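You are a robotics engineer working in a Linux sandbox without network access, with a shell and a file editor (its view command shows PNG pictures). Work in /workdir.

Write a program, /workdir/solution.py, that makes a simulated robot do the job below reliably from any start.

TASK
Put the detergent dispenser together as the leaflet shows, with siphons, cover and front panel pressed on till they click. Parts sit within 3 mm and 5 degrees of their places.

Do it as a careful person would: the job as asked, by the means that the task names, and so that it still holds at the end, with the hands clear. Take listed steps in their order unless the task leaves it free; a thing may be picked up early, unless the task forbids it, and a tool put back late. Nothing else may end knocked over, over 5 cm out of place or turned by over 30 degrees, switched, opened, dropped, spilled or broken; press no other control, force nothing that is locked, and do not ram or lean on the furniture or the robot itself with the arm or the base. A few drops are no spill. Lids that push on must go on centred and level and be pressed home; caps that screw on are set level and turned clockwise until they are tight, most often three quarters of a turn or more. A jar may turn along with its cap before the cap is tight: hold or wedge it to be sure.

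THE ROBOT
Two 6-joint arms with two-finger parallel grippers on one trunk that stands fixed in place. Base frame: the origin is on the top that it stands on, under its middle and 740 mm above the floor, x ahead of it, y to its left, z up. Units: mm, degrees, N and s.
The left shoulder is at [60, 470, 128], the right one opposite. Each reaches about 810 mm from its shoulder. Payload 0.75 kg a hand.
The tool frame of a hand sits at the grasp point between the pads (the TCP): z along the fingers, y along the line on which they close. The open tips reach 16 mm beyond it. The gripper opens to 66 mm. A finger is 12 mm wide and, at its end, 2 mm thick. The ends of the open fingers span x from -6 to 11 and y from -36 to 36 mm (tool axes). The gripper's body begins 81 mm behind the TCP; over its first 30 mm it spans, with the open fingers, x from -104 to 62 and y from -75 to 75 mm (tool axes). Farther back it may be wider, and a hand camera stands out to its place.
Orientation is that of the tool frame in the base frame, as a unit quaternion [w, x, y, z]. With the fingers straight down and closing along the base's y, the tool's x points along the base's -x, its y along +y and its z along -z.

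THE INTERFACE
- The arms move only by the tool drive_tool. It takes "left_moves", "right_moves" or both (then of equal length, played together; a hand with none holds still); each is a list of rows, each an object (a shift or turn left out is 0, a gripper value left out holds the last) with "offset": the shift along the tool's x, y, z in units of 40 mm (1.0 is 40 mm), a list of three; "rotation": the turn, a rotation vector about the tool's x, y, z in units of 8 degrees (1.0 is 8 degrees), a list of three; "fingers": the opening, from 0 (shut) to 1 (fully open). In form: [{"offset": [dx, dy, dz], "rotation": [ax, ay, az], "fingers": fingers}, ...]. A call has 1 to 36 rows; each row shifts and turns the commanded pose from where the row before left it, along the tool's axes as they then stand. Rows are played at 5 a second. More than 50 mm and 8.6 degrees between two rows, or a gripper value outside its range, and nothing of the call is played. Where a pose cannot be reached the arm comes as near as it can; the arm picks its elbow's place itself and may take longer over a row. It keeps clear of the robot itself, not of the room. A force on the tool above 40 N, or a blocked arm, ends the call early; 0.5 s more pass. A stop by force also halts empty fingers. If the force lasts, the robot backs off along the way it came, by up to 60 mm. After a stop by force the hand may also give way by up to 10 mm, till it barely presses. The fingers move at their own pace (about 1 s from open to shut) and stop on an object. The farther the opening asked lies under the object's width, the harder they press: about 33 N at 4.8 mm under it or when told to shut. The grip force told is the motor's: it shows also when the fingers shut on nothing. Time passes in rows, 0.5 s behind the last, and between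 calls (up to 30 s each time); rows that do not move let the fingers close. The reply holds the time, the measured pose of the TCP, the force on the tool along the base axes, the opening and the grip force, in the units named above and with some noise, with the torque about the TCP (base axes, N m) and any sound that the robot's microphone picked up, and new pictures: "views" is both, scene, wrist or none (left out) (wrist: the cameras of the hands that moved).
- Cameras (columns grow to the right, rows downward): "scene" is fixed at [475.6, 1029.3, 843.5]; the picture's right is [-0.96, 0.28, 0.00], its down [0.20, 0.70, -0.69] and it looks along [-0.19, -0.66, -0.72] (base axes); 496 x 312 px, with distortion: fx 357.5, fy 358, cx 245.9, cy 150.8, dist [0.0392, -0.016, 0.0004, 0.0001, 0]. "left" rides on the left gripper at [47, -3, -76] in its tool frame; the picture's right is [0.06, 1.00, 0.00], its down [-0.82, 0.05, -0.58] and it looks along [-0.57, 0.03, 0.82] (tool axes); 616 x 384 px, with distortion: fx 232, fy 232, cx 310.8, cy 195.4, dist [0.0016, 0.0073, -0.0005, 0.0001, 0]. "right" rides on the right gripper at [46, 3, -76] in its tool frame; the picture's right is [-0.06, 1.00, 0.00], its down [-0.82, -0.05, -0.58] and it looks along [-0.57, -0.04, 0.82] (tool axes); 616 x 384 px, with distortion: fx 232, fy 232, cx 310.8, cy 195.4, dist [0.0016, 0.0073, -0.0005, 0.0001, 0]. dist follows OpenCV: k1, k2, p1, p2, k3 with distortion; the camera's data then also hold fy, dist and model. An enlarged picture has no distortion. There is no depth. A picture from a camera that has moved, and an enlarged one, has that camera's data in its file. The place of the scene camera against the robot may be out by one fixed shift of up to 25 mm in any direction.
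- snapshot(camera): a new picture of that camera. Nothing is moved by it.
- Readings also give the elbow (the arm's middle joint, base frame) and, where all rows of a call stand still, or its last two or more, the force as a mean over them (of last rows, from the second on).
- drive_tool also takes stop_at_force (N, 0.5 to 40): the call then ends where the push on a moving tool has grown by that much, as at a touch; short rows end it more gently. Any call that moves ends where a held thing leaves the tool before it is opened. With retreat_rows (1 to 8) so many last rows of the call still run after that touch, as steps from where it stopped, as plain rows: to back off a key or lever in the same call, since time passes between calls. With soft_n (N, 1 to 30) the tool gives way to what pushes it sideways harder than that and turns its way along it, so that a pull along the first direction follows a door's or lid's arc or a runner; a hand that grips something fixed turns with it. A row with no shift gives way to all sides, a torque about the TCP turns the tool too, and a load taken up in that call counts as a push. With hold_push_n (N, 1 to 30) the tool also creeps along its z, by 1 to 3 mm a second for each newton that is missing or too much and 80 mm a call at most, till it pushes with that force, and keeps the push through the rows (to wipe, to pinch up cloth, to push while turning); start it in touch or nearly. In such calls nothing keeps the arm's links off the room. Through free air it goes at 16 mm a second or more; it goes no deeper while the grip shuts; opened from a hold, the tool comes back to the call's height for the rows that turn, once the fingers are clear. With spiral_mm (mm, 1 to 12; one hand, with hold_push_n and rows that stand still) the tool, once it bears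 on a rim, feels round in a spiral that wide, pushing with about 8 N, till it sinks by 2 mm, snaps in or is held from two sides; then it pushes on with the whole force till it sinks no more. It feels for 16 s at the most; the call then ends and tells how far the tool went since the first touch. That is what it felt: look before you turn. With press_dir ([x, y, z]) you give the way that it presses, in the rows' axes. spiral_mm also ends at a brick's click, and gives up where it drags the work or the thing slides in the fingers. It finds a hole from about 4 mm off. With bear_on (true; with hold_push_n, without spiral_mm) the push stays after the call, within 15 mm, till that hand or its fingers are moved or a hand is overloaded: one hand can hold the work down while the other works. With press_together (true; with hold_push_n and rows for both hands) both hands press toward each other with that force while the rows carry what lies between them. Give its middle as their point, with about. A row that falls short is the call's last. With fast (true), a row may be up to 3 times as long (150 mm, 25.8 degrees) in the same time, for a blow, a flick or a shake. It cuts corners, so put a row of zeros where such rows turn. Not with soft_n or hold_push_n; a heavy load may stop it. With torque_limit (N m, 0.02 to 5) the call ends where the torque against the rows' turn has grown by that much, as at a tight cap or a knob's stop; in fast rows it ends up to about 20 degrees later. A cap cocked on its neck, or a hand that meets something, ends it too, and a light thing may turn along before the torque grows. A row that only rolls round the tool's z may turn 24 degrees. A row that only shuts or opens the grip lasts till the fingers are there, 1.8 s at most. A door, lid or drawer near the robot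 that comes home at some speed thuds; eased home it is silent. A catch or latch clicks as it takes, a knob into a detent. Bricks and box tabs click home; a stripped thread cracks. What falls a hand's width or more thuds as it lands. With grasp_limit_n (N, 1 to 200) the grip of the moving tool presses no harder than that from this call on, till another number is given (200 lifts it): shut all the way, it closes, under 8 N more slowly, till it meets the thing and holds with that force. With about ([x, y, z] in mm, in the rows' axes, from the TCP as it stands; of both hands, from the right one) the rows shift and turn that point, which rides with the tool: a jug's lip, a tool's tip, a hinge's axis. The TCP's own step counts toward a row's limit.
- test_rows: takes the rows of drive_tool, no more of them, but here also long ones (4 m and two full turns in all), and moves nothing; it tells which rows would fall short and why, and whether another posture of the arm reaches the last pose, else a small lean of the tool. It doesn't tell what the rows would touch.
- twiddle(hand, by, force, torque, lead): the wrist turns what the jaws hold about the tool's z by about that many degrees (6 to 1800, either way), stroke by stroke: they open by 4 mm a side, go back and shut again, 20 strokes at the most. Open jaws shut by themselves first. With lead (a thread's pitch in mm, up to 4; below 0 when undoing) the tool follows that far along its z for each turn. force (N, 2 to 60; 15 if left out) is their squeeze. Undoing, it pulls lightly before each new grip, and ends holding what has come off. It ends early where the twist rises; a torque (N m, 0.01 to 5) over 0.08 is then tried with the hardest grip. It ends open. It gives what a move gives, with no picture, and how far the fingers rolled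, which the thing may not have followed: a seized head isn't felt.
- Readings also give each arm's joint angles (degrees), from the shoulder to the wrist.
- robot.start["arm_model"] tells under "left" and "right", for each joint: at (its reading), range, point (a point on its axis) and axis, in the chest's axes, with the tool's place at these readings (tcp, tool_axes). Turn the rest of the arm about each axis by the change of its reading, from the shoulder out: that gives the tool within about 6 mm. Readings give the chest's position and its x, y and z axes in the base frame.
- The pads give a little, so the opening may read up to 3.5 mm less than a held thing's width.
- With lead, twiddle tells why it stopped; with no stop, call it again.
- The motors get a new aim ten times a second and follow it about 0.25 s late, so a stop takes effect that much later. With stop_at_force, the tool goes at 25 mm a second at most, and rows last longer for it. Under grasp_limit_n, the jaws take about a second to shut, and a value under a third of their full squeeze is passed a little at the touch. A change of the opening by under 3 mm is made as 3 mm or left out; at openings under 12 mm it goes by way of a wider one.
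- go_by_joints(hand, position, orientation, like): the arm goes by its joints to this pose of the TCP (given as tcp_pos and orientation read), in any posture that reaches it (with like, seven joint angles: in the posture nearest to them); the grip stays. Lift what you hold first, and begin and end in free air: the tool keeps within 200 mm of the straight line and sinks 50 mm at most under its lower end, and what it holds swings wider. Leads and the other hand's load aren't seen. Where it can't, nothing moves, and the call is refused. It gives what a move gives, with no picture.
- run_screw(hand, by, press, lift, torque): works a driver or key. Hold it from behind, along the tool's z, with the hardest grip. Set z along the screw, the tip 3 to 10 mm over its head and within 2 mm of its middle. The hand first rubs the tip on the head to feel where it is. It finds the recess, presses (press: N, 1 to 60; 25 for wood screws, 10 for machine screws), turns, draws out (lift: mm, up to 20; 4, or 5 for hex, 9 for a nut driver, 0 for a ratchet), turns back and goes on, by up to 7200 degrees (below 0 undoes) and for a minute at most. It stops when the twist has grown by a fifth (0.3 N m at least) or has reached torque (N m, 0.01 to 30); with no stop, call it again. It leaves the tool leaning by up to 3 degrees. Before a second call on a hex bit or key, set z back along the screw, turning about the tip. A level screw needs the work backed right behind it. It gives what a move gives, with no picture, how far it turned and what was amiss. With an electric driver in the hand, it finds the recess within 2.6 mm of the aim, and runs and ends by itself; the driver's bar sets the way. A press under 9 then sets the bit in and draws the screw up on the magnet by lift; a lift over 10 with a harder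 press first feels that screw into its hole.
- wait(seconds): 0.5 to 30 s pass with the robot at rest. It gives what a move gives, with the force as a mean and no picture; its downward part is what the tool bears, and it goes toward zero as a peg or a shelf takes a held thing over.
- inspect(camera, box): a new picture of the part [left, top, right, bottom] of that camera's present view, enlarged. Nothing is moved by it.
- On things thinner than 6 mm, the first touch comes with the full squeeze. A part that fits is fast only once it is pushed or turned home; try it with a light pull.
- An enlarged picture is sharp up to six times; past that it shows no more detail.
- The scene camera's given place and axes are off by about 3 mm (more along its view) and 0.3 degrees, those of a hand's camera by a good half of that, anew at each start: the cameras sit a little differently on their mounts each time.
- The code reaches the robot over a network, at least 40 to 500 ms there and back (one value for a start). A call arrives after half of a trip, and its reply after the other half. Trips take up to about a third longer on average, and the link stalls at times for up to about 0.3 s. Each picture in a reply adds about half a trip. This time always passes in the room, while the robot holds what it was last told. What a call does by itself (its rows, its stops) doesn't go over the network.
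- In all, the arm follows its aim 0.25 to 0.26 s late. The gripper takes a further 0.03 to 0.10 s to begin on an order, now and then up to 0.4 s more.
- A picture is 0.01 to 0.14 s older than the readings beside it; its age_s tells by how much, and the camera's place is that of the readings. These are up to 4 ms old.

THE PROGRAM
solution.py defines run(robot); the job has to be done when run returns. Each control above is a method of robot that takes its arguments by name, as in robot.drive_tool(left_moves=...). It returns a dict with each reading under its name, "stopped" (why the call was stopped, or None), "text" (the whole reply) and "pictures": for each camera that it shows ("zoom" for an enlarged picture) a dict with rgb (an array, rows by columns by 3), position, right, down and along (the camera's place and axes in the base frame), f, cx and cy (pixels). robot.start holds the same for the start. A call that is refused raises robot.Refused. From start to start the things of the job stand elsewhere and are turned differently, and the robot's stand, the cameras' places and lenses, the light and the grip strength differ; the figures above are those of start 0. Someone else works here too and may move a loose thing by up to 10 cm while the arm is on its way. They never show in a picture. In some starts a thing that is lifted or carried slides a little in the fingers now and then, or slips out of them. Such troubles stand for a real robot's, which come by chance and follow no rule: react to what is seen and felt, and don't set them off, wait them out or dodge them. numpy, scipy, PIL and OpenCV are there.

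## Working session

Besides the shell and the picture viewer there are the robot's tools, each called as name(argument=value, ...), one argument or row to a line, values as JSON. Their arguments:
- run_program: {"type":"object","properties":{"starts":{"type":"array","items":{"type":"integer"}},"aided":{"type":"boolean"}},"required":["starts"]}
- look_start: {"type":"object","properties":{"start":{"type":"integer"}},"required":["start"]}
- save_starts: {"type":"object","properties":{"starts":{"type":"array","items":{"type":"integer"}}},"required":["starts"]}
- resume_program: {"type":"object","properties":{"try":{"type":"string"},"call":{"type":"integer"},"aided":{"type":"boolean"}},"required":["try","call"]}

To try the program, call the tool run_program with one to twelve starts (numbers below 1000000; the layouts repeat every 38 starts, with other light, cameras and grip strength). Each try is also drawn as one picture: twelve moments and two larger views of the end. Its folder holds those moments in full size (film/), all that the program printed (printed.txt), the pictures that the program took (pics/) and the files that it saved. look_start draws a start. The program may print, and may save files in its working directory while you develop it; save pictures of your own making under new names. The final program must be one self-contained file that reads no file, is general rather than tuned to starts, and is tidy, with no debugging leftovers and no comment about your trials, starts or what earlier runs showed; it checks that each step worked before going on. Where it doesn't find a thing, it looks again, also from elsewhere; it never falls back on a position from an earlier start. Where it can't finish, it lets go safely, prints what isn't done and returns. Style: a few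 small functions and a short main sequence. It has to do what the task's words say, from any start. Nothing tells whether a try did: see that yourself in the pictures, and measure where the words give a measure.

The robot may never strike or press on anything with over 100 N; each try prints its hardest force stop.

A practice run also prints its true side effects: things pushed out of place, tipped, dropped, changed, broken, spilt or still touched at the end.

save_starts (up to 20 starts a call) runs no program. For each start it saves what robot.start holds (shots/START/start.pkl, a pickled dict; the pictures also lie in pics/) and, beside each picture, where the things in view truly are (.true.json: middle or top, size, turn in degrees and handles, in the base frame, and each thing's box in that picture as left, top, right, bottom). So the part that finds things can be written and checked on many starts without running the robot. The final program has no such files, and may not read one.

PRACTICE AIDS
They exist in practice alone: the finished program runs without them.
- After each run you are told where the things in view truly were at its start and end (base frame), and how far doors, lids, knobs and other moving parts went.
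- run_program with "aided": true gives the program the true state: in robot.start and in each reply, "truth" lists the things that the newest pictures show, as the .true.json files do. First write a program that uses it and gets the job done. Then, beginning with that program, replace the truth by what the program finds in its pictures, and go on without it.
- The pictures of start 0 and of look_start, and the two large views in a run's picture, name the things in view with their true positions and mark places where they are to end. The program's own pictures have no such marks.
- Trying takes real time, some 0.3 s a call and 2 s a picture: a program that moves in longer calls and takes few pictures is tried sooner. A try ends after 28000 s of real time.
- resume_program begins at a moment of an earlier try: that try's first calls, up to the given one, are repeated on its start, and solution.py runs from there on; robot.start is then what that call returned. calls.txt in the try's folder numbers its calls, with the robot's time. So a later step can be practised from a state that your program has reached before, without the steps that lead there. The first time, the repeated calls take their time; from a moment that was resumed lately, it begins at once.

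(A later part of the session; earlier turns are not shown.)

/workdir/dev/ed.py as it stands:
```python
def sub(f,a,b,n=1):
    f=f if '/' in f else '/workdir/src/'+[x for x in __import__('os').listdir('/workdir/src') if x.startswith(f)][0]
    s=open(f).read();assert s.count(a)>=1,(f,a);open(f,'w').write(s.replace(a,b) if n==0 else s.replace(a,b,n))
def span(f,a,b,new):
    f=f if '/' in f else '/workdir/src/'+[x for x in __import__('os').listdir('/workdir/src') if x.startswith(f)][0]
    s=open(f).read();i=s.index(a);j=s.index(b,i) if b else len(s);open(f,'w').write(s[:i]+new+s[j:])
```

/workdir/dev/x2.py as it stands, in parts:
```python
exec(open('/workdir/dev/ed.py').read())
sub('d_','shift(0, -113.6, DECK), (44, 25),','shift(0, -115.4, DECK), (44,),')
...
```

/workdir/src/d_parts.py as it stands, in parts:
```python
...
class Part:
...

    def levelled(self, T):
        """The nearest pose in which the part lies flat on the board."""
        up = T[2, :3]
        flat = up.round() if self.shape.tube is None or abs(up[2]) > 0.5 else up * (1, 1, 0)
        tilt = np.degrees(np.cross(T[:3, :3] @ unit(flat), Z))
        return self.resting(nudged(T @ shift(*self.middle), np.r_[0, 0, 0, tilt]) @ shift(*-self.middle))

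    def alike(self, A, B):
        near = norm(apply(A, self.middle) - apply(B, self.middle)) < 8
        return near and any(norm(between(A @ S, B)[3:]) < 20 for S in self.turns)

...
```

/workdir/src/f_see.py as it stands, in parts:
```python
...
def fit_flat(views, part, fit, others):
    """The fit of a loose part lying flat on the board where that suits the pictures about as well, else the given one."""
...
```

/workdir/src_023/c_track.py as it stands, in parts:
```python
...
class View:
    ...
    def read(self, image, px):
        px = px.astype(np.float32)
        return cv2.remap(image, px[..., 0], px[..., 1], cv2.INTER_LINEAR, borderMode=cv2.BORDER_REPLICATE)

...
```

```bash
cd /workdir; cat src/e_plan.py src/f_see.py
```

```text
# ---------------------------------------------------------------- planning

CELL, ORIGIN, CELLS = 1.5, np.array([-640.0, -620.0]), (760, 900)
HOVER = 50.0  # how far back from a grip the hand stops to look


@functools.cache
def finger_points(opening):
    """Points round both fingers, denser toward the tips."""
    points = []
    for z in (16, 12, 8, 3, -3, -10, -18, -26, -34, -42, -50):
        half, inside, outside = (np.interp(-z, -FINGER[:, 0], FINGER[:, k]) for k in (1, 2, 3))
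        for x, y in itertools.product(np.linspace(-half, half, int(half / 2.6) + 2), (inside, outside)):
            points += [(x, y + opening / 2, z), (x, -y - opening / 2, z)]
    return np.array(points)


class Terrain:
    """A map of the heights of everything that stands about."""

    def __init__(self, things, arm):
        x, y = np.meshgrid(*(ORIGIN[k] + CELL * np.arange(CELLS[1 - k]) for k in (0, 1)))
        heights = np.clip((y - 135) * 1.4, 0, 290) * (np.abs(x) < 290)  # the leaflet leans away behind the board
        trunk = apply(arm.base, -SHOULDERS["left"])
        for (a, b, _), radius, top in ((trunk, 45, 900), (trunk, 95, 40), (arm.base[:3, 3], 75, 260), (arm.base[:3, 3], 160, 40)):
            heights = np.maximum(heights, top * (np.hypot(x - a, y - b) < radius))
        for shape, T in things:
            points = apply(T, shape.cloud(1.4))
            np.maximum.at(heights, self.cells(points), points[:, 2])
        self.near, self.wide = (cv2.dilate(heights, cv2.getStructuringElement(cv2.MORPH_ELLIPSE, (n, n))) for n in (3, 15))

    @staticmethod
    def cells(points):
        return tuple(np.clip(np.rint((points[..., k] - ORIGIN[k]) / CELL), 0, CELLS[1 - k] - 1).astype(int) for k in (1, 0))

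    def gap(self, poses, points, wide=True):
        """For each pose, the least height of these points over the map."""
        gaps = [np.zeros(0)]
        for k in range(0, len(poses), 500):
            p = points @ poses[k:k + 500, :3, :3].transpose(0, 2, 1) + poses[k:k + 500, None, :3, 3]
            gaps.append((p[..., 2] - (self.wide if wide else self.near)[self.cells(p)]).min(1))
        return np.concatenate(gaps)

    def grip_costs(self, arm, part, places):
        """How awkward each grip is with the part at each of these places; inf where it can't be done."""
        tools = np.asarray(places)[:, None] @ part.grips
        back = tools @ shift(0, 0, -HOVER)
        freedom = np.min([arm.freedom(T) for T in (tools, back, shift(0, 0, 75) @ tools)], axis=0)
        costs = np.where((freedom > 2) & (tools[..., 2, 2] < -0.45), 8 / np.maximum(freedom, 2), np.inf)
        costs += 2 * (1 + tools[..., 2, 2]) + 3 * np.abs(tools[..., 2, 1]) + norm(tools[..., :2, 3] - arm.base[:2, 3], axis=-1) / 400
        body = np.min([self.gap(T[np.isfinite(costs)], HAND.cloud(16)) for T in (tools, back)], axis=0)
        costs[np.isfinite(costs)] += np.where(body > 4, 8 / np.maximum(body, 4), np.inf)
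        for opening in np.unique(part.openings):
            chosen = np.isfinite(costs) & (part.openings == opening)
            points = np.vstack([finger_points(opening), finger_points(opening - 8)[:40]])
            tips = np.min([self.gap(tools[chosen] @ shift(0, 0, -d), points, wide=False) for d in (0, 12, 28)], axis=0)
            costs[chosen] += np.where(tips > 0.3, 0.5 * (self.gap(tools[chosen], points) < 0.3), np.inf)
        return costs + part.costs / 2 + part.failures

    def spots(self, part, rests):
        """Free places on the board where the part can be put down in one of these ways."""
        rng = np.random.default_rng(0)
        turns = np.array([part.resting(turn("z", a) @ rest @ shift(*-part.middle)) for rest in rests for a in range(0, 360, 15)])
        places = turns[rng.integers(len(turns), size=8000)]
        places[:, :2, 3] += rng.uniform((-330, -150), (330, 100), (8000, 2))
        core = (0.7 * part.shape.corners + 0.3 * part.middle) @ places[:, :3, :3].transpose(0, 2, 1) + places[:, None, :3, 3]
        places = places[(np.abs(core[..., :2] - (0, -25)) < (342, 142)).all((1, 2))]
        return places[self.gap(places, part.shape.cloud(10)) > -0.2][:60000 // len(part.grips)]

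    def plan(self, arm, part):
        """The next move: which grip to take, where to put the part, and whether that is its goal.

        A part that can't go straight in is first turned or stood up at free spots."""
        raises = np.repeat([0, part.drop], len(part.turns))
        places = np.array([shift(0, 0, h) @ part.goal @ S for h, S in zip(raises, part.turns * 2)])
        costs = self.grip_costs(arm, part, places) + (raises[:, None] > 0)
        now = self.grip_costs(arm, part, [part.pose])[0]
        if (now + costs).min() > 12:
            spots = self.spots(part, part.rests)
            detour = sum(norm(spots[:, :2, 3] - T[:2, 3], axis=1) for T in (part.pose, part.goal))[:, None] / 1000
            there, to_go = self.grip_costs(arm, part, spots) + detour, costs.min(0)
            for _ in range(3):
                via = there + (there + to_go).min(1, keepdims=True, initial=np.inf) + 3
                to_go = np.minimum(to_go, via.min(0, initial=np.inf))
            places, costs = np.vstack([places, spots]), np.vstack([costs, via])
        place, grip = np.unravel_index(np.argmin(now + costs), costs.shape)
        if not np.isfinite(now[grip] + costs[place, grip]):
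            raise Trouble(f"the {part.name} lies where it can't be gripped")
        return grip, places[place], place < len(raises)

    def route(self, arm, target, load, floor):
        """Joint angles that lead to the target: straight up, across above the floor and straight down, as low as is clear.

        Where the trunk is in the way, the arm draws in for the crossing. None if there is no such way."""
        points = np.vstack([HAND.cloud(16), finger_points(round(arm.width))[::3], load])
        ends, best = np.array([arm.tool, target]), (-np.inf, None)
        for drawn_in, lifts in itertools.product((0, 2), sorted(itertools.product((0, 25, 50, 80, 120, 170), repeat=2), key=sum)):
            up, down = (np.array([shift(0, 0, h) @ T for h in np.linspace(0, lift, lift // 15 + 1)]) for T, lift in zip(ends, lifts))
            if best[0] < (10 if drawn_in else 22) and arm.freedom(np.vstack([up[1:], down])).min() >= 0:
                up, down = arm.joints(up), arm.joints(down[::-1])
                across = [up[-1], *[np.r_[q[0], -18, 120, 0, 78, q[5]] for q in (up[-1], down[0])[:drawn_in]], down[0]]
                tools = np.array([arm.base @ forward(q + arm.zero) for a, b in zip(across, across[1:])
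                                  for q in np.linspace(a, b, int(np.abs(a - b).max() / 2.5) + 2)])
                gaps = self.gap(tools, points)
                gap = min(gaps[np.argmax(gaps > -300) * (drawn_in > 0):].min(), max(10, (points @ tools[:, 2, :3].T + tools[:, 2, 3]).min() - floor))
                if gap > best[0]:
                    best = gap, [*up[1:], *across[1:], *down[1:]]
        return best[1] if best[0] > 3 else None

    def viewpoints(self, arm, point, distance):
        """Tool poses from which the camera sees the point past the fingers, the most convenient first."""
        aims = [turn("z", 90) @ DOWN @ turn("y", off) @ shift(*-arm.mount[:3, 3]) for off in (7, 15, 24)]
        leans = [(0, 0)] + [(lean, way) for lean in (12, 24, 36, 48) for way in range(0, 360, 45)]
        tools = np.array([shift(*point) @ turn("z", way) @ turn("x", lean) @ turn("z", spin - way) @ shift(0, 0, distance) @ aim
                          for lean, way in leans for spin in range(0, 360, 45) for aim in aims])
        tools = tools[(arm.freedom(tools) > 6) & (self.gap(tools, np.vstack([HAND.cloud(16), finger_points(FULLY_OPEN)])) > 35)]
        steepness = unit((tools @ arm.mount)[:, :3, 3] - point)[:, 2]
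        return tools[np.argsort(np.degrees(np.arccos(steepness.clip(0, 1))) + 0.1 * np.abs(arm.joints(tools) - arm.q).sum(1))]


# ---------------------------------------------------------------- seeing

def finger_hulls(arm):
    """The corners of the convex pieces of an arm's fingers, a little generous."""
    return [apply(arm.tool, [(x * (half + 2), side * (arm.width / 2 + y), z + 1) for z, half, inside, outside in FINGER[k:k + 2]
                             for x in (1, -1) for y in (inside - 0.7, outside + 1.5)]) for k in range(3) for side in (1, -1)]


def colour_mask(view, colour, balance=True):
    """The pixels of a colour; the board serves as a grey card."""
    rgb, grey = cv2.GaussianBlur(view.rgb, (0, 0), 0.8), np.full(3, 90.0)
    px = view.project([(x, y, DECK) for x in range(-340, 341, 8) for y in range(-170, 121, 8) if abs(x) > 110 or y < -125])
    if balance and view.shows(px).sum() > 60:
        grey = np.percentile(view.read(rgb, px[view.shows(px)][None])[0], 35, axis=0) + 1
    hue, saturation, value = cv2.split(cv2.cvtColor(np.clip(rgb * (grey.mean() / grey), 0, 255).astype(np.uint8), cv2.COLOR_RGB2HSV))
    if colour == "pale":
        mask = (saturation < 45) & (value > 1.3 * grey.mean() + 8)
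    else:
        bands = {"yellow": [(16, 34, 160), (20, 34, 115)][:1 + balance], "teal": [(70, 96, 80)], "blue": [(98, 122, 95)]}[colour]
        mask = np.any([(hue >= low) & (hue <= high) & (saturation > least) & (value > 25) for low, high, least in bands], axis=0)
    return mask.astype(np.uint8) * view.free


def outline_in(view, points):
    return cv2.convexHull(view.project(points).astype(np.float32))


def centroid(polygon):
    m = cv2.moments(polygon)
    return np.array([m["m10"], m["m01"]]) / m["m00"] if m["m00"] > 0 else polygon[0, 0]


def blobs(mask, least=25):
    """The convex outlines of a mask's patches."""
    contours = cv2.findContours(mask, cv2.RETR_EXTERNAL, cv2.CHAIN_APPROX_SIMPLE)[0]
    return [cv2.convexHull(c).astype(np.float32) for c in contours if cv2.contourArea(c) > least]


def tray_guesses(view):
    """Where the tray would be if a blue and a yellow patch were its labels, the likeliest first."""
    def labels(colour):
        flat = [view.at_height(blob[:, 0], FLOOR)[:, :2].astype(np.float32) for blob in blobs(colour_mask(view, colour, balance=False))]
        sizes = [norm(np.log((np.sort(cv2.minAreaRect(p)[1]) + 1) / (16, 56))) for p in flat]
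        return [(size, centroid(p[:, None])) for size, p in zip(sizes, flat) if size < 0.8]
    pairs = [(s + t + 3 * abs(np.log(norm(b - a) / 90 + 1e-3)), a, b) for s, a in labels("blue") for t, b in labels("yellow")]
    return [shift(*(a + b) / 2, 0) @ turn("z", heading(b - a) - 90) @ shift(-46, 0, 0)
            for odd, a, b in sorted(pairs, key=lambda pair: pair[0])[:3] if odd < 2]


def patches(view, colour, known):
    """The patches of a colour on and round the board, apart from the tray and these known parts: for each its
    convex outline, and which of its corners are cut off by something."""
    clear = view.free.copy()
    labels = [rectangle(16, 76, y - 10, y + 10, FLOOR) for y in (-45, 45)]
    for points in [apply(p.pose, p.shape.hull) for p in known if p.colour == colour] + ([TRAY.corners] if colour == "pale" else labels):
        cv2.fillConvexPoly(clear, outline_in(view, points).astype(np.int32), 0)
    mask = cv2.morphologyEx(colour_mask(view, colour) & clear, cv2.MORPH_OPEN, np.ones((3, 3), np.uint8))
    for part in known:
        cv2.fillConvexPoly(clear, outline_in(view, apply(part.pose, part.shape.hull)).astype(np.int32), 0)
    clear, table = cv2.erode(clear, np.ones((7, 7), np.uint8)), outline_in(view, [(x, y, DECK) for x in (-520, 520) for y in (-300, 150)])
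    return [(blob, clear[tuple(blob[:, 0, ::-1].T.astype(int))] == 0) for blob in blobs(mask)
            if cv2.pointPolygonTest(table, centroid(blob).tolist(), False) > 0]


def part_guesses(view, blob, cut, part):
    """Poses in which the part would have about this outline: the two likeliest for each way in which it may lie."""
    rng, angles = np.random.default_rng(0), np.radians(np.arange(0, 360, 10))
    ways = np.array([np.cos(angles), np.sin(angles)])
    outline, whole = (blob[:, 0] @ ways).max(0), ~cut[(blob[:, 0] @ ways).argmax(0)]
    if whole.sum() < 14:
        return []
    tilts = Rotation.from_rotvec(rng.normal(size=(9000, 3)) * (1, 1, 0) * rng.choice((0, 4, 25), (9000, 1)), degrees=True)
    kinds = rng.integers(len(part.lies), size=9000)
    lies = np.array(part.lies)[kinds, :3, :3]
    axes = (Rotation.from_euler("z", rng.uniform(0, 360, 9000), degrees=True) * tilts).as_matrix() @ lies
    corners = (part.shape.hull - part.middle) @ axes.transpose(0, 2, 1)
    lifts = rng.choice((0, 0, 0, 5, 12, 25, 45), 9000)
    places = view.at_height(np.tile(centroid(blob), (9000, 1)), (DECK + lifts - corners[..., 2].min(1))[:, None])
    for _ in range(3):
        gaps = outline - (view.project(places[:, None] + corners) @ ways).max(1)
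        places = view.at_height(view.project(places) + gaps[:, whole] @ np.linalg.pinv(ways[:, whole]), places[:, 2:])
    misfit = np.sqrt((np.where(whole, gaps, gaps.clip(0)) ** 2).mean(1))
    misfit = misfit * norm(places - view.camera[:3, 3], axis=1) / view.f + tilts.magnitude() * 2 + lifts / 25
    chosen, order = [], np.argsort(misfit)
    order = order[misfit[order] < 2 + 0.04 * np.ptp(part.shape.corners)]
    for kind in range(len(part.lies)):
        enough = len(chosen) + 2
        for k in order[kinds[order] == kind][:100]:
            T = pose(places[k], axes[k]) @ shift(*-part.middle)
            if len(chosen) < enough and not any(part.alike(T, other) for other in chosen):
                chosen.append(T)
    return chosen


def fit_part(views, part, guess, spread, others, loose=False, starts=200):
    """Fits a part about its own middle; spread is given in the axes of the work frame or as a 6 x 6 factor.

    A loose part is drawn onto the board or table as far as the pictures leave its height open."""
    middle = shift(*part.middle)
    fit = Fit(views, [(part.shape, inv(middle))], guess @ middle, spread, others, starts)
    points = apply(fit.pose @ inv(middle), part.shape.cloud(4) if part.shape.tube is None else part.shape.hull)
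    fit.afloat = (points[:, 2] - DECK * BOARD.contains(points * (1, 1, 0) + Z)).min()
    if loose and abs(fit.afloat) < 8:
        pull = fit.covariance[:, 2] / (fit.covariance[2, 2] + (0.08 + np.ptp(points, axis=0).max() / 700) ** 2)
        fit.pose = nudged(fit.pose, -fit.afloat * pull)
    fit.pose, fit.score = fit.pose @ inv(middle), fit.match - 1.2 / np.sqrt(fit.seen + 1)
    return fit


def fit_flat(views, part, fit, others):
    """The fit of a loose part lying flat on the board where that suits the pictures about as well, else the given one."""
    level = part.levelled(fit.pose)
    if norm(between(fit.pose, level)[2:]) > 15:
        return fit
    flat = fit_part(views, part, level, np.array([3, 3, 0.15, 0.1, 0.1, 2]), others, starts=60)
    return flat if flat.score > fit.score - 0.06 else fit


def stray_edges(view, part, T, others):
    """The length of the sharp edges inside a part's outline that nothing known explains, as a share of its own."""
    inside = cv2.fillConvexPoly(np.zeros_like(view.free), outline_in(view, apply(T, part.shape.hull)).astype(np.int32), 1) & view.free
    own = view.visible_edges(part.shape, T, others, 9999)[0]
    scale = view.f / norm(apply(T, part.middle) - view.camera[:3, 3])
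    for px in view.project(np.vstack([own] + [view.visible_edges(*other, [(part.shape, T)], 9999)[0] for other in others])):
        cv2.circle(inside, px.round().astype(int), int(2 + 1.3 * scale), 0, -1)
    edges = cv2.Canny(cv2.GaussianBlur(view.planes[..., 0] * 0.75, (0, 0), 1).astype(np.uint8), 20, 45) > 0
    return (edges & inside).sum() / (max(2, 1.5 * scale) * (len(own) + 1))


def recognise(parts, views, newest):
    """Gives the missing parts their poses where a guess from the newest views holds in two or more views.

    Returns the points at which a part seems to lie that only one view shows."""
    known, missing, found = [p for p in parts if p.pose is not None], [p for p in parts if p.pose is None], []
    others = FIXED + [(p.shape, p.pose) for p in known]
    for part in missing:
        guesses = [T for T in [part.last_seen] if T is not None] + [shift(0, 0, h) @ part.goal for h in (0, 15, 30) if part.moved]
        for view in newest:
            guesses += [T for patch in patches(view, part.colour, known) for T in part_guesses(view, *patch, part)]
        for T in guesses:
            showing = [view for view in views if view.shows(view.project(apply(T, part.shape.cloud(10)))).mean() > 0.6][-4:]
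            fit = fit_part(showing, part, T, np.array([7, 7, 7, 6, 6, 4.0]), others, loose=True, starts=40)
            if fit.score > 0.3 and fit.afloat > -8:
                stray = np.mean([stray_edges(view, part, fit.pose, others) for view in showing]) - part.shape.clutter
                slant, flipped = abs(fit.pose[2, 0]) * norm(fit.pose[:2, 0]), fit.pose[2, 2] < -0.8
                odd = min(0.1, abs(fit.afloat) / 80) + 0.25 * slant + 0.1 * flipped - 0.08 * (T is part.last_seen)
                found.append((fit.score - max(0, stray) - odd, part, fit.pose, len(showing)))
    found = sorted([f for f in found if f[0] > 0.28], key=lambda f: -f[0])
    for _, part, T, count in found:
        inside = apply(T, part.shape.cloud(10))
        clash = max(p.shape.contains(apply(inv(p.pose), inside), 6 if p.colour == part.colour else -1).mean() if p.pose is not None else 0 for p in parts)
        if part.pose is None and count > 1 and clash < 0.3:
            part.pose, part.sure = T, part.shape.tube is None
    return [apply(T, part.middle) for _, part, T, count in found if part.pose is None and count == 1]


def bore_contrast(view, part, z):
    """How sharply the brightness steps round the ring where a tube's end face would have its bore."""
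    angles, radii = np.meshgrid(np.radians(np.arange(0, 360, 6)), np.arange(3.5, 6.6, 0.3))
    face = np.stack([radii * np.cos(angles), radii * np.sin(angles), z + 0 * radii], -1)
    grey = np.log(view.read(view.planes[..., 0], view.project(apply(part.pose, face))))
    return np.median(np.ptp(grey, axis=0))


def spread_about(point, T, spread):
    """A spread given in the frame T, as a factor about a point in the axes of the work frame."""
    factor = np.kron(np.eye(2), T[:3, :3]) @ np.diag(spread)
    factor[:3] += np.cross(np.radians(factor[3:].T), point - T[:3, 3]).T
    return factor


class Sight:
    """What is known of the scene, and the ways of looking at it."""

    def __init__(self, robot):
        self.arm, self.observer, self.parts = Arm(robot, "left"), Arm(robot, "right"), leaflet()
        self.carried, self.grip, self.hold = None, 0, np.eye(4)

    def things(self, but=None):
        return FIXED + [(p.shape, p.pose) for p in self.parts if p is not but and p.pose is not None and p is not self.carried]

    def terrain(self, but=None):
        return Terrain(self.things(but), self.arm)

    def travel(self, *targets):
        """Takes the hand to the first of these poses to which there is a clear way."""
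        load = np.zeros((0, 3)) if self.carried is None else apply(self.hold, self.carried.shape.cloud(10))
        floor, terrain = 85 if any(part.pose is None for part in self.parts) else 45, self.terrain()
        path = next(filter(None, (terrain.route(self.arm, target, load, floor) for target in targets[:30])), None)
        if path is None:
            raise Trouble("there is no clear way for the hand")
        if not self.arm.follow(path):
            raise Trouble("the arm was stopped on its way")

    def view(self, arm, points=None, margin=10):
        picture = arm.picture(points, margin)
        blind = finger_hulls(arm)
        if arm is self.observer and norm(self.arm.tool[:2, 3]) < 250:
            blind += finger_hulls(self.arm) + list(apply(self.arm.tool, HAND.corners).reshape(-1, 8, 3))
        return View(picture, arm.camera(), blind)

    def locate(self, arm, views, starts=200):
        """Corrects the arm's own place and its views by the tray and board, if they show; returns whether they did."""
        camera, H = arm.camera(), arm.sway()
        others = [(p.shape, self.arm.tool @ self.hold if p is self.carried else p.pose) for p in self.parts if p.pose is not None]
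        fit = Fit(views, [(shape, inv(camera)) for shape in (TRAY, BOARD)], camera,
                  np.linalg.cholesky(H @ arm.doubt @ H.T), others, starts)
        if fit.seen < 100 or fit.match < 0.38:
            return False
        arm.learn(camera @ inv(fit.pose) @ camera, fit.covariance / fit.match ** 4)
        for view in views:
            view.camera = arm.camera()
        return True

    def find_tray(self):
        """Looks over the table until the tray is found; from then on the arms work in the tray's frame."""
        arm = self.arm
        for bearing, height in ((-45, 400), (-10, 400), (-80, 400), (-45, 330), (25, 400), (-28, 330), (-62, 330)):
            camera = shift(*SHOULDERS["left"][:2], height) @ turn("z", bearing) @ shift(245, 0, 0) @ turn("y", -10) @ DOWN
            arm.follow([arm.joints(camera @ shift(*-arm.mount[:3, 3]))])
            view, base = self.view(arm), arm.base
            for tray in tray_guesses(view):
                arm.base = inv(tray) @ base
                view.camera = arm.camera()
                if self.locate(arm, [view]):
                    arm.doubt = arm.doubt + np.diag([40, 40, 0, 0, 0, 8] + [0] * 6) ** 2 + UNSURE
                    return arm.learn(arm.camera(), np.diag([1.5, 1.5, 1, 0.25, 0.25, 0.15]) ** 2)
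            arm.base = base
        raise Trouble("the tray was not found")

    def post_observer(self):
        """Sets the right hand's camera where it sees the tray from the side."""
        arm = self.observer
        arm.base = self.arm.base @ shift(*SHOULDERS["right"] - SHOULDERS["left"])
        for x, y, z in ((390, 290, 400), (420, 250, 370), (370, 270, 380), (500, 120, 330)):
            tool = shift(x, y, z) @ turn("z", heading((-x, -y))) @ turn("y", -38) @ DOWN @ shift(*-arm.mount[:3, 3])
            if arm.freedom(tool) > 0:
                arm.follow([arm.joints(shift(0, 0, max(0, 360 - arm.tool[2, 3])) @ arm.tool), arm.joints(tool)])
                if self.locate(arm, [self.view(arm, TRAY.corners, 70)], starts=300):
                    return
        raise Trouble("the right hand's camera does not find the tray")

    def visit(self, tools, merits):
        """Takes the camera to the best of these viewpoints; returns whether it knows its place there."""
        arm = self.arm
        arm.grip(FULLY_OPEN)
        self.travel(*tools[np.argsort(-merits)])
        views = [self.view(arm)]
        if self.locate(arm, views):
            return True
        arm.doubt = arm.doubt + UNSURE
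        return self.locate(arm, views, starts=300)

    def look_over(self, middle, reach, views):
        """Adds a view that shows as much as it can of a square area, from a side that is new."""
        arm, ticks = self.arm, np.linspace(-reach, reach, 15)
        area = np.array([(middle[0] + x, middle[1] + y, 2 * DECK) for x in ticks for y in ticks])
        tools, here = self.terrain().viewpoints(arm, area.mean(0), 250 + reach), View(arm.lens, arm.camera(), finger_hulls(arm))
        earlier = np.array([view.shows(view.project(area)) for view in views]).reshape(-1, len(area))
        worth, ways = 0.5 ** earlier.sum(0), unit((tools @ arm.mount)[:, :3, 3] - area.mean(0))
        apart = [norm((ways - unit(view.camera[:3, 3] - area.mean(0))) * (1, 0.4, 1), axis=1)
                 for view, shown in zip(views, earlier) if shown.mean() > 0.4]
        seen = np.array([here.shows(here.project(apply(arm.tool @ inv(T), area))) for T in tools]) @ worth / worth.sum()
        new = np.min(apart + [np.full(len(tools), 0.35)], axis=0)
        if self.visit(tools, seen + new - 0.8 * (1 - ways[:, 2]) - np.linspace(0, 0.1, len(tools))):
            views.append(self.view(arm, area, 15))

    def search(self, wanted, *points):
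        """Looks for the parts whose place is unknown, round these points and all over, till the wanted one is found."""
        board = [((230, -15), 140), ((-215, -15), 130), ((-350, -15), 110)]
        areas, views = [(p, 90) for p in points] + board, []
        further = [((0, -15), 140)] + board + [((x, -200), 140) for x in (0, 280, -280)]
        while areas and len(views) < 30 and any(p.pose is None for p in self.parts):
            area, count = areas.pop(0), len(views)
            for _ in range(2):
                self.look_over(*area, views)
            hints = recognise(self.parts, views, views[count:])
            if hints and area[1] > 90:
                areas.insert(0, (hints[0], 90))
            if not areas and wanted.pose is None and further:
                areas = [further.pop(0)]
```

```bash
cd /workdir; cat src/g_do.py src/z_main.py; cat dev/hooks.py; cat dev/mock.py
```

```text
# ---------------------------------------------------------------- handling

LOOSE, FIRM = np.array([5, 5, 3, 3, 3, 4.0]), np.array([2, 2, 2, 1.5, 1.5, 1.5])  # how far a part may be off
GRIPPED = np.array([4, 1.1, 4, 1.2, 7, 1.2])  # the same between the fingers, in the tool's axes


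class Worker(Sight):
    """Moves the parts with the left hand while the right hand's camera watches."""

    def centred(self, hold):
        """The nearest hold in which the fingers lie flat on the part and have it in their middle."""
        grip = self.carried.grips[self.grip]
        return nudged(np.eye(4), between(np.eye(4), hold @ grip) * (1, 0, 1, 0, 1, 0)) @ inv(grip)

    def measure(self, part, spread, *alternatives):
        """Looks at a part and corrects where it is; returns the hand camera's picture of it."""
        arm, carried = self.arm, part is self.carried
        corners = apply(arm.tool @ self.hold if carried else part.pose, part.shape.corners)
        at_tray, views = np.all(np.abs(corners.mean(0)[:2]) < (110, 130)), []
        for eye in (arm, self.observer)[:1 + int(at_tray)]:
            views.append(self.view(eye, np.vstack([corners, TRAY.corners]) if at_tray else None, 20))
            self.locate(eye, views[-1:])
            if not at_tray or np.ptp(corners, axis=0).max() < 80:
                views[-1] = self.view(eye, corners, 25)
        guess = arm.tool @ self.centred(self.hold) if carried else part.pose
        spread = spread_about(apply(guess, part.middle), arm.tool @ shift(0, 0, 10), spread) if carried else spread
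        loose, others = not (carried or at_tray), self.things(but=part)
        fit = max((fit_part(views, part, T, spread, others, loose) for T in (guess, *alternatives)), key=lambda fit: fit.score)
        fit = fit_flat(views, part, fit, others) if loose else fit
        if fit.score < 0.25:
            raise Trouble(f"the {part.name} isn't where it was expected")
        part.pose, self.hold = fit.pose, inv(arm.tool) @ fit.pose
        return views[0]

    def tell_ends(self, part):
        """Looks at the ends of a siphon to find the open one."""
        contrasts = {0: 0.14, 35: 0.14}
        for z in contrasts:
            end, outward = apply(part.pose, (0, 0, z)), part.pose[:3, 2] * (1 if z else -1)
            if outward[2] > -0.5:
                tools = self.terrain().viewpoints(self.arm, end, 220)
                facing = unit((tools @ self.arm.mount)[:, :3, 3] - end) @ unit(outward + 0.9 * Z)
                self.visit(tools, facing - np.linspace(0, 0.04, len(tools)))
                contrasts[z] = bore_contrast(self.measure(part, LOOSE), part, z)
        part.pose, part.sure = part.pose @ part.twin if contrasts[35] > contrasts[0] else part.pose, True

    def pick(self, part, grip):
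        """Takes hold of a part; false if a close look shows that it lies otherwise than planned."""
        arm, expected = self.arm, part.pose
        arm.grip(FULLY_OPEN)
        self.travel(expected @ part.grips[grip] @ shift(0, 0, -HOVER))
        self.measure(part, LOOSE, *([expected @ part.twin] if part.colour == "pale" and abs(expected[2, 2]) < 0.8 else []))
        if not part.alike(expected, part.pose):
            return False
        tool, shallow = part.pose @ part.grips[grip], part.costs[grip] > 0
        arm.grip(part.openings[grip])
        arm.follow([arm.joints(tool @ shift(0, 0, -22))])
        arm.settle(tool @ shift(0, 0, -22), 1.5)
        left = arm.glide(tool @ shift(0, 0, 4 * shallow), tool[:3, 2], 8, 4 if shallow else 8)
        if left > 10:
            raise Trouble(f"the fingers met something before the {part.name}")
        if left > 1.5:
            arm.follow([arm.joints(arm.tool @ shift(0, 0, -0.7))], 0)
        arm.grip(0)
        if not max(0.5, part.widths[grip] - 4) < arm.width < part.widths[grip] + 2.5:
            raise Trouble(f"the fingers missed the {part.name}")
        self.carried, self.grip, arm.holding, part.moved, part.clicked = part, grip, True, True, False
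        self.hold = self.centred(inv(arm.tool) @ part.pose)
        return True

    def let_go(self, wider=14):
        """Opens the fingers a little and draws them back."""
        arm = self.arm
        if self.carried:
            self.carried.pose = arm.tool @ self.hold
        self.carried, arm.holding = None, False
        arm.grip(arm.width + wider)
        back = np.array([arm.tool @ shift(0, 0, -d) for d in (4, 10, 20, 35, HOVER)])
        arm.follow(arm.joints(back[:1 + np.cumprod(arm.freedom(back[1:]) > 0).sum()]))

    def put_down(self, part, place, look=True):
        self.travel(shift(0, 0, 30) @ place @ inv(self.hold))
        if look:
            self.measure(part, GRIPPED)
        self.arm.settle(shift(0, 0, 12) @ place @ inv(self.hold), 2)
        self.arm.glide(shift(0, 0, -8) @ place @ inv(self.hold), -Z, 8)

    def line_up(self, part, place, aside):
        """Brings the held part to this pose in free air, looking at it twice."""
        self.travel(shift(0, 0, 6) @ place @ inv(self.hold))
        for T, within in ((place, 1.2), (aside @ place, 0.7)):
            self.measure(part, GRIPPED)
            self.arm.settle(T @ inv(self.hold), within)

    def enter(self, part, mouth, skew):
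        """Lowers the held part into the mouth of its place and sets it straight there; returns whether it then is."""
        arm, hold = self.arm, self.hold
        if arm.glide(mouth @ skew @ inv(hold), -Z) > 2:
            return False
        for _ in range(2):
            arm.follow([arm.joints(mouth @ inv(hold))])
        self.measure(part, GRIPPED)
        straight, self.hold = part.in_line(part.pose), hold
        return straight

    def insert(self, part, place):
        """Lowers the held part into its place; where it catches, it is lifted and lined up anew."""
        arm = self.arm
        entry, *mouths = (shift(0, 0, level + part.goal[2, 3] - place[2, 3]) @ place for level in part.levels)
        skew = max((turn("z", a) for a in part.skews), key=lambda S: min(5, arm.freedom(entry @ S @ inv(self.hold))))
        for misses in range(7):
            aside, clicks = shift(*0.25 * misses * np.array([np.cos(2.4 * misses), np.sin(2.4 * misses), 0])), arm.clicks
            self.line_up(part, entry @ skew, aside)
            if all(self.enter(part, aside @ mouth, skew) for mouth in mouths):
                home = aside @ place @ inv(self.hold)
                left = arm.glide(shift(0, 0, -4) @ home, -Z) - 4
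                if part.push and left < 6 and arm.clicks == clicks:
                    left = arm.glide(shift(0, 0, -8) @ home, -Z, STRONGEST + min(misses, 3) * 2, 1.5) - 8
                part.clicked = arm.clicks > clicks
                if part.clicked or (left < 6 and (not part.push or misses > 1)):
                    return
        raise Trouble(f"the {part.name} does not go in")

    def press(self, part):
        """Presses the part home with the shut fingertips."""
        arm, clicks = self.arm, self.arm.clicks
        tools = np.array([shift(*apply(part.pose, part.push)) @ turn("z", a) @ DOWN @ shift(0, 0, -16) for a in range(0, 360, 90)])
        tool = tools[np.argmin(np.abs(arm.joints(tools) - arm.q).sum(1) + 999 * (arm.freedom(tools) < 3))]
        self.travel(shift(0, 0, 15) @ tool)
        arm.grip(0)
        arm.settle(shift(0, 0, 8) @ tool, 1.2)
        arm.glide(shift(0, 0, -14) @ tool, -Z, STRONGEST + 5, 3)
        part.clicked |= arm.clicks > clicks
        self.let_go(0)
        self.check(part)

    def check(self, part, *alternatives):
        """Looks where a part has come to rest."""
        self.arm.grip(FULLY_OPEN)
        self.measure(part, FIRM if alternatives else LOOSE, *alternatives)

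    def move(self, part):
        """Brings the part one step nearer to its place."""
        if not part.sure:
            self.tell_ends(part)
        grip, place, final = self.terrain(part).plan(self.arm, part)
        part.failures[grip] += 0.4
        if self.pick(part, grip):
            (self.insert if final else self.put_down)(part, place)
            self.let_go(part.openings[grip] - part.widths[grip] + 1)
            self.check(part, *[shift(0, 0, part.goal[2, 3] - place[2, 3]) @ place] * int(final))

    def recover(self):
        """Frees the hand, putting down what it still holds, and forgets where the loose parts were."""
        arm, part = self.arm, self.carried
        with contextlib.suppress(Trouble):
            if arm.holding:
                terrain, now = self.terrain(), arm.tool @ self.hold
                spots = terrain.spots(part, [pose((0, 0, 0), now[:3, :3])])
                tools = spots @ inv(self.hold)
                good = (arm.freedom(shift(0, 0, 30) @ tools) > 3) & (terrain.gap(tools, HAND.cloud(16)) > 4) & (terrain.gap(tools, finger_points(FULLY_OPEN)) > -6)
                costs = np.abs(arm.joints(tools[good]) - arm.q).sum(1) + 0.5 * norm(spots[good, :2, 3] - (np.sign(now[0, 3]) * 210, -50), axis=1)
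                if good.any():
                    self.put_down(part, spots[good][np.argmin(costs)], look=False)
        with contextlib.suppress(Trouble):
            if self.carried or arm.tool[2, 3] < 105:
                self.let_go()
        for loose in self.parts:
            if not loose.done and loose.pose is not None:
                loose.pose, loose.last_seen = None, loose.pose

    def install(self, part):
        """Gets a part into its place and checks it there; returns whether it is."""
        last_seen = []
        for _ in range(16):
            try:
                if part.pose is None:
                    self.search(part, *last_seen)
                if part.pose is None:
                    return False
                if not part.in_line(part.pose) or part.miss(part.pose)[2] > (4 if part.push else 2.3):
                    self.move(part)
                elif part.push and not part.clicked:
                    self.press(part)
                else:
                    part.done = True
                    return True
            except (Trouble, ValueError) as trouble:
                print(f"{part.name}: {trouble}; looking again")
                last_seen = [self.arm.tool[:3, 3]]
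                self.recover()
        return False

    def withdraw(self):
        """Takes the hand up and away from the work."""
        with contextlib.suppress(Trouble):
            self.arm.grip(FULLY_OPEN)
            self.travel(*self.terrain().viewpoints(self.arm, np.array([0, -15, RIM]), 300))


def run(robot):
    worker = Worker(robot)
    parts = worker.parts
    try:
        worker.find_tray()
        worker.search(parts[0])
        worker.post_observer()
        for part in parts:
            if part.seat:
                part.goal = shift(*apply(part.seat.pose, (0, 0, 20))[:2], part.goal[2, 3])
            if not worker.install(part):
                break
    except (Trouble, ValueError, robot.Refused) as trouble:
        print(trouble)
        worker.recover()
    worker.withdraw()
    left = [part.name for part in parts if not part.done]
    print("Not done: " + ", ".join(left) if left else "The dispenser is put together.")
import pickle,time,sys,traceback,copy
np.set_printoptions(precision=2,suppress=True,linewidth=200)
LOG=open('log.txt','w');REC=[];T0=time.time();CALLS=[0];TRUTH={}
def say(*a): print('%4d %3.0fs'%(CALLS[0],time.time()-T0),*a,file=LOG,flush=True)
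def ptxt(T): return '%s %s'%(T[:3,3].round(1),Rotation.from_matrix(T[:3,:3]).as_euler('ZYX',degrees=True).round(1))
def wrap(cls,name,after=None,before=None):
    f=getattr(cls,name) if not isinstance(cls,dict) else cls[name]
    def g(*a,**k):
        if before: before(*a,**k)
        r=f(*a,**k)
        if after: after(r,*a,**k)
        return r
    if isinstance(cls,dict): cls[name]=g
    else: setattr(cls,name,g)
class Spy:
    def __init__(s,rb): s.rb=rb;s.start=rb.start;s.Refused=rb.Refused
    def __getattr__(s,n):
        def g(**k):
            r=getattr(s.rb,n)(**k);CALLS[0]+=1
            if r.get('stopped'): say('STOPPED',r['stopped'][:150])
            tail=r['text'].split('chest axes')[-1].split('\n')[1:] if n!='inspect' else []
            tail=[t for t in tail if not t.startswith(('stops so far','stopped','truth'))]
            if tail: say('TEXT',' | '.join(tail)[:250])
            for t in r.get('truth') or []: TRUTH[t['name']]=t
            return r
        return g
def shot(views,placed,tag):
    ims=[]
    for v in views:
        im=v.rgb[...,::-1].copy();im[v.free==0]=(im[v.free==0]*0.75+np.array([50,0,25])).astype(np.uint8)
        for i,(s,T) in enumerate(placed):
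            p,t,*b=v.visible_edges(s,T,placed[:i]+placed[i+1:],450)
            for x,y in np.rint(v.project(p)).astype(int):
                if 0<=y<im.shape[0] and 0<=x<im.shape[1]: im[y,x]=(0,0,255) if i==0 else (255,0,255)
        cv2.putText(im,'%d %s'%(CALLS[0],tag),(3,14),0,.45,(0,255,0),1);ims.append(im)
    for k,im in enumerate(ims): cv2.imwrite('v%04d_%s_%d.jpg'%(CALLS[0],tag.split()[0],k),im,[1,92])
_loc=Sight.locate
def locate(self,arm,views,starts=200):
    c=arm.camera();q=arm.q.copy();ok=_loc(self,arm,views,starts);f=LASTFIT[0]
    say('locate',arm.hand[0],ok*'' or ('' if ok else 'FAILED'),'m%.2f n%d'%(f.match,f.seen),between(c,arm.camera()).round(1))
    if ok: REC.append(('cam',arm.hand,q,arm.camera(),f.covariance,arm.mount))
    if not ok or starts>200 or CALLS[0]<4: shot(views,self.things(),'locate %.2f'%f.match)
    return ok
Sight.locate=locate
LASTFIT=[None];FITS=[];SHAPES=[TRAY,BOARD,DIVIDER,BAFFLE,INSERT,SIPHON,COVER,PANEL]
wrap(Fit,'__init__',lambda r,s,*a,**k:LASTFIT.__setitem__(0,s))
def after_fit(f,views,part,guess,spread,others,*a,**k):
    if sys._getframe(2).f_code.co_name in('recognise',): return
    say(' fit',part.name,'m%.2f n%d'%(f.match,f.seen),ptxt(f.pose),'step',between(guess,f.pose).round(1),'err',terr(part,f.pose),'sd %.2f %.2f'%(f.doubt[:3].max(),f.doubt[3:].max()))
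    FITS.append((CALLS[0],part.name,[VIEWS.index(v) for v in views],guess,spread,[([x.boxes is s.boxes for x in SHAPES].index(True),T) for s,T in others],dict(k,**dict(zip(['loose'],a))),f.pose,f.match,truthW(None,NAMES.get(part.name,part.name))))
    shot(views,[(part.shape,f.pose)]+list(others),'fit %s %.2f'%(part.name,f.match))
wrap(globals(),'fit_part',after_fit)
def terr(part,T):
    t=truthW(None,NAMES.get(part.name,part.name));p=apply(T,part.shape.corners)
    return '' if t is None else (apply(T,part.middle)-t[0]).round(1)
def after_rec(r,parts,views,newest):
    say('  recognise hints',np.round(r),[p.name for p in parts if p.pose is None])
    SCANS.extend(newest)
    for v in newest: v.survey=True
SCANS=[]
wrap(globals(),'recognise',after_rec)
NAMES={'cover':'insert cover'}
def after_search(r,self,*a):
    for p in self.parts:
        if not p.done:
            t=truthW(self.arm,NAMES.get(p.name,p.name))
            say('FOUND',p.name,'--' if p.pose is None else '%s mid %s'%(ptxt(p.pose),apply(p.pose,p.middle).round(1)),'truth',t)
    shot(SCANS,[(p.shape,p.pose) for p in self.parts if p.pose is not None],'search');SCANS.clear()
wrap(Sight,'search',after_search)
wrap(Sight,'view',lambda v,s,arm,*a,**k:(setattr(v,'call',CALLS[0]),setattr(v,'hand',arm.hand),setattr(v,'width',arm.width),setattr(v,'mount',arm.mount),VIEWS.append(v)))
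VIEWS=[]
wrap(Arm,'settle',lambda r,s,T,*a,**k:say('  settled',between(T,s.tool)))
GL=[None,0]
def after_glide(r,s,T,w,*a,**k):
    tr=[m for m in REC[GL[1]:] if m[0]=='move']
    def lat(m):
        d=(m[6]-T)[:3,3];return d-(d@w)*w
    say('  glided left %.1f'%r,'off',between(T,s.tool).round(1),'w%.1f'%s.width,'latmax %.1f'%max([norm(lat(m)) for m in tr]+[0]),' '.join('%.1f:%.0f'%((T-m[6])[:3,3]@w,-m[5]@w) for m in tr[-7:]))
wrap(Arm,'glide',after_glide,lambda s,*a,**k:GL.__setitem__(slice(0,2),[s.tool,len(REC)]))
def truthW(arm,name):
    t=TRUTH.get(name)
    return None if t is None else (apply(pose((0,-25,0))@inv(pose(TRUTH['grey work board']['centre'][:2]+[0])@turn('z',TRUTH['grey work board']['yaw'])),t['centre']).round(1),t['yaw'],t['tilt'],t['foot_top_z'])
wrap(Arm,'grip',lambda r,s,o:o or say('  grip',o,'->',s.width))
def after_follow(r,s,path,*a,**k): REC.append(('move',CALLS[0],s.hand,np.array(path[-1]),s.q.copy(),s.force.copy(),s.tool,s.width,s.aim.copy()))
wrap(Arm,'follow',after_follow)
wrap(Terrain,'plan',lambda r,s,arm,part,*a,**k:say('PLAN',part.name,'grip',r[0],ptxt(part.pose@part.grips[r[0]]),'to',ptxt(r[1]),r[2],'q',arm.joints(part.pose@part.grips[r[0]]).round(0),arm.joints(r[1]@part.grips[r[0]]).round(0)))
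wrap(Worker,'install',lambda r,s,p:say('RESULT',p.name,r,'' if p.pose is None else p.miss(p.pose),p.clicked,truthW(s.arm,NAMES.get(p.name,p.name))))
wrap(Worker,'enter',lambda r,*a:r or say('  PUSHED: not entered'))
wrap(globals(),'bore_contrast',lambda r,v,p,z:say('  bore',z,'%.3f'%r))
wrap(Trouble,'__init__',lambda r,s,*a:say('TROUBLE',*a))
def guarded(f):
    def g(robot):
        try: f(Spy(robot))
        except Exception: say(traceback.format_exc());print(traceback.format_exc()[-600:])
        finally:
            pickle.dump((REC,[dict(jpg=cv2.imencode('.png',v.rgb)[1],f=v.f,cx=v.centre[0],cy=v.centre[1],camera=v.camera,free=np.packbits(v.free),call=v.call,hand=v.hand,width=v.width,mount=v.mount,survey=getattr(v,'survey',False)) for v in VIEWS]),open('rec.pkl','wb'));pickle.dump(FITS,open('fits.pkl','wb'));say('end')
    return g
if 'run' in globals(): run=guarded(run)
import sys,glob,pickle,json,time,traceback,types
exec(''.join(open(f).read() for f in sorted(glob.glob('/workdir/src/[a-z]_*.py'))))
np.set_printoptions(precision=1,suppress=True,linewidth=170)
def ptxt(T): return '%s %s'%(T[:3,3].round(),Rotation.from_matrix(T[:3,:3]).as_euler('ZYX',degrees=True).round())
def layout(n):
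    tr={}
    for f in glob.glob('/workdir/shots/%d/pics/*.true.json'%n):
        d=json.load(open(f))
        for t in (d if isinstance(d,list) else d.get('things',d.get('truth',[]))): tr[t['name']]=t
    b=tr['grey work board'];W=shift(0,-25,0)@inv(shift(*b['centre'][:2],0)@turn('z',b['yaw']));out={}
    for p in leaflet():
        t=tr.get({'cover':'insert cover'}.get(p.name,p.name))
        if t is None: out[p.name]=shift(296,-5,DECK) if p.name=='cover' else shift(151,-115,DECK);continue
        T=shift(*apply(W,t['centre']))@turn('z',t['yaw']-b['yaw'])@turn('x',t['tilt'])@shift(*-p.middle)
        out[p.name]=T if t['tilt'] else p.resting(T)
    return W,out
class Mock:
    class Refused(Exception): pass
    def __init__(s,n):
        s.start=pickle.load(open('/workdir/shots/%d/start.pkl'%n,'rb'));s.W,s.true=layout(n);s.r=dict(s.start);s.T={};s.held=None;s.n=0
        for h in('left','right'):
            w,x,y,z=s.start[h+'_orientation'];s.T[h]=pose(s.start[h+'_tcp_pos'],Rotation.from_quat([x,y,z,w]).as_matrix())
    def drive_tool(s,**k):
        (h,rows),=k.items();h=h[:-6];s.n+=1;s.r['text']='';s.r['stopped']=None
        assert 0<len(rows)<=36
        for r in rows:
            o,a=np.array(r.get('offset',[0,0,0]))*40,np.array(r.get('rotation',[0,0,0]))*8
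            assert norm(o)<=50 and norm(a)<=8.6,(o,a)
            s.T[h]=s.T[h]@nudged(np.eye(4),np.r_[o,a])
            if 'fingers' in r:
                w=r['fingers']*66;tool=s.W@s.T[h]
                if w>0: s.held=None
                else:
                    for p in WK[0].parts:
                        G=s.true[p.name]@p.grips;d=norm(G[:,:3,3]-tool[:3,3],axis=1)+10*norm(G[:,:3,1]-tool[:3,1],axis=1)
                        if d.min()<9: s.held=(p,inv(tool)@s.true[p.name]);w=p.widths[d.argmin()]-1
                s.r[h+'_gripper_width']=w
        if s.held and h=='left':
            p=s.held[0];T=s.W@s.T[h]@s.held[1];near=norm(p.miss(T)[:2])<4 and norm(p.miss(T)[3:])<6
            low=p.miss(T)[2] if near else apply(T,p.shape.hull)[:,2].min()-DECK
            s.true[p.name]=shift(0,0,max(0,-low))@T
            if near and low<0 and p.push: s.r['text']='snap'
        elif h=='left':
            for p in WK[0].parts:
                m=p.miss(s.true[p.name])
                if norm(m[:2])<4 and p.drop: s.true[p.name]=shift(0,0,-m[2])@s.true[p.name]
        x,y,z,w=Rotation.from_matrix(s.T[h][:3,:3]).as_quat();s.r[h+'_orientation']=[w,x,y,z];s.r[h+'_tcp_pos']=s.T[h][:3,3]
        s.r[h+'_ft_force']=[0,0,0]
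        return dict(s.r)
    def inspect(s,camera,box): return {'pictures':{'zoom':s.start['pictures'][camera]}}
WK=[None];RB=[None];LOGS=[]
def ft(s): WK[0]=s;s.arm.base=RB[0].W@s.arm.base
Sight.find_tray=ft;Sight.locate=lambda *a,**k:True
PLAY=PLAY*0
def fit_part(views,part,guess,spread,others,loose=False,starts=0):
    T=min((RB[0].true[part.name]@S for S in part.turns),key=lambda T:norm(between(T,guess)[3:]))
    return types.SimpleNamespace(pose=T,score=.7)
def recognise(parts,views,newest):
    for p in parts:
        if p.pose is None: p.pose,p.sure=RB[0].true[p.name],p.shape.tube is None
    return []
def bore_contrast(v,p,z): return .05 if z else .3
_plan=Terrain.plan
def plan(s,arm,p):
    r=_plan(s,arm,p);LOGS.append(p.name[0]+p.name.split()[-1][0]+str(r[0])+'*'*int(r[2]));return r
Terrain.plan=plan
if __name__=='__main__':
  for n in (map(int,sys.argv[1:]) if len(sys.argv)>1 else range(38)):
    RB[0]=Mock(n);LOGS.clear();t=time.time();print(n,end=' ')
    try: run(RB[0])
    except Exception: print(traceback.format_exc()[-700:])
    print('   ',' '.join(LOGS),RB[0].n,'calls %.0fs'%(time.time()-t),flush=True)
```

```bash
cd /workdir; cat dev/ed.py; python3 - <<'E'
exec(open('dev/ed.py').read())
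span('f_','def fit_flat(','def stray_edges','')
sub('g_','''        fit = fit_flat(views, part, fit, others) if loose else fit
''','')
span('d_','    def levelled(self','    def alike(self','')
E
grep -n "fit_flat\|levelled\|def stray_edges\|def alike" src/*.py; diff <(cat src_023/*.py) <(cat src/*.py)
```

```text
def sub(f,a,b,n=1):
    f=f if '/' in f else '/workdir/src/'+[x for x in __import__('os').listdir('/workdir/src') if x.startswith(f)][0]
    s=open(f).read();assert s.count(a)>=1,(f,a);open(f,'w').write(s.replace(a,b) if n==0 else s.replace(a,b,n))
def span(f,a,b,new):
    f=f if '/' in f else '/workdir/src/'+[x for x in __import__('os').listdir('/workdir/src') if x.startswith(f)][0]
    s=open(f).read();i=s.index(a);j=s.index(b,i) if b else len(s);open(f,'w').write(s[:i]+new+s[j:])
src/d_parts.py:91:    def alike(self, A, B):
src/f_see.py:112:def stray_edges(view, part, T, others):
510c510
<     [(-95.1, 95.1, -15.6, 0, 0, 72)] + mirrored([(47.1, 63, -1, 12.8, 34.1, 44), (50, 60.1, 4.6, 10.7, 19, 35)], 0),
---
>     [(-95.1, 95.1, -15.6, 0, 0, 72)] + mirrored([(47.1, 63, -1, 12.8, 34.1, 44), (50, 60.1, 4.6, 10.7, 19, 35), (50, 60.1, 9, 10.7, 15, 20)], 0),
531c531
<     It is lined up at the first of its levels (heights above its goal), offset by one of its skews to gain room, and
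---
>     It is lined up at the first of its levels (heights above its goal), turned by one of its skews to gain room, and
536c536
<     def __init__(self, name, shape, colour, goal, levels, grips, skews=(np.eye(4),), turns=(0, 180), rests=(), lies=(),
---
>     def __init__(self, name, shape, colour, goal, levels, grips, skews=(0,), turns=(0, 180), rests=(), lies=(),
573,574c573
<              pinches((23, 0, 30), Y, -Z, 3, 10) + pinches((0, 4.5, 29), X, -Y, 10, 2.3, flips, cost=2),
<              skews=[turn("z", 11), turn("z", -11)],
---
>              pinches((23, 0, 30), Y, -Z, 3, 10) + pinches((0, 4.5, 29), X, -Y, 10, 2.3, flips, cost=2), skews=(11, -11),
577,578c576
<              pinches((0, 0, 38), Y, -Z, 3, 10) + pinches((0, 0, 47), X, -Y, 28, 1, flips, cost=2),
<              skews=[turn("z", -18), turn("z", 18)],
---
>              pinches((0, 0, 38), Y, -Z, 3, 10) + pinches((0, 0, 47), X, -Y, 28, 1, flips, cost=2), skews=(-18, 18),
594c592
<         Part("front panel", PANEL, "pale", shift(0, -113.6, DECK), (44, 25),
---
>         Part("front panel", PANEL, "pale", shift(0, -115.4, DECK), (44,),
597c595
<              skews=[shift(0, -2.5, 0)], turns=(0,), rests=[upright, lying], lies=[turn("x", -90)], push=(0, -7.8, 72))]
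---
>              turns=(0,), rests=[upright, lying], lies=[turn("x", -90)], push=(0, -7.8, 72))]
830c828
<     """The length of the sharp edges inside a part's outline that are none of its own, as a share of its own."""
---
>     """The length of the sharp edges inside a part's outline that nothing known explains, as a share of its own."""
832c830
<     own = view.project(view.visible_edges(part.shape, T, others, 9999)[0])
---
>     own = view.visible_edges(part.shape, T, others, 9999)[0]
834c832
<     for px in own:
---
>     for px in view.project(np.vstack([own] + [view.visible_edges(*other, [(part.shape, T)], 9999)[0] for other in others])):
1020,1021c1018,1019
<         fit = max((fit_part(views, part, T, spread, self.things(but=part), loose=not (carried or at_tray))
<                    for T in (guess, *alternatives)), key=lambda fit: fit.score)
---
>         loose, others = not (carried or at_tray), self.things(but=part)
>         fit = max((fit_part(views, part, T, spread, others, loose) for T in (guess, *alternatives)), key=lambda fit: fit.score)
1102c1100
<         skew = max(part.skews, key=lambda S: min(5, arm.freedom(entry @ S @ inv(self.hold))))
---
>         skew = max((turn("z", a) for a in part.skews), key=lambda S: min(5, arm.freedom(entry @ S @ inv(self.hold))))
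```

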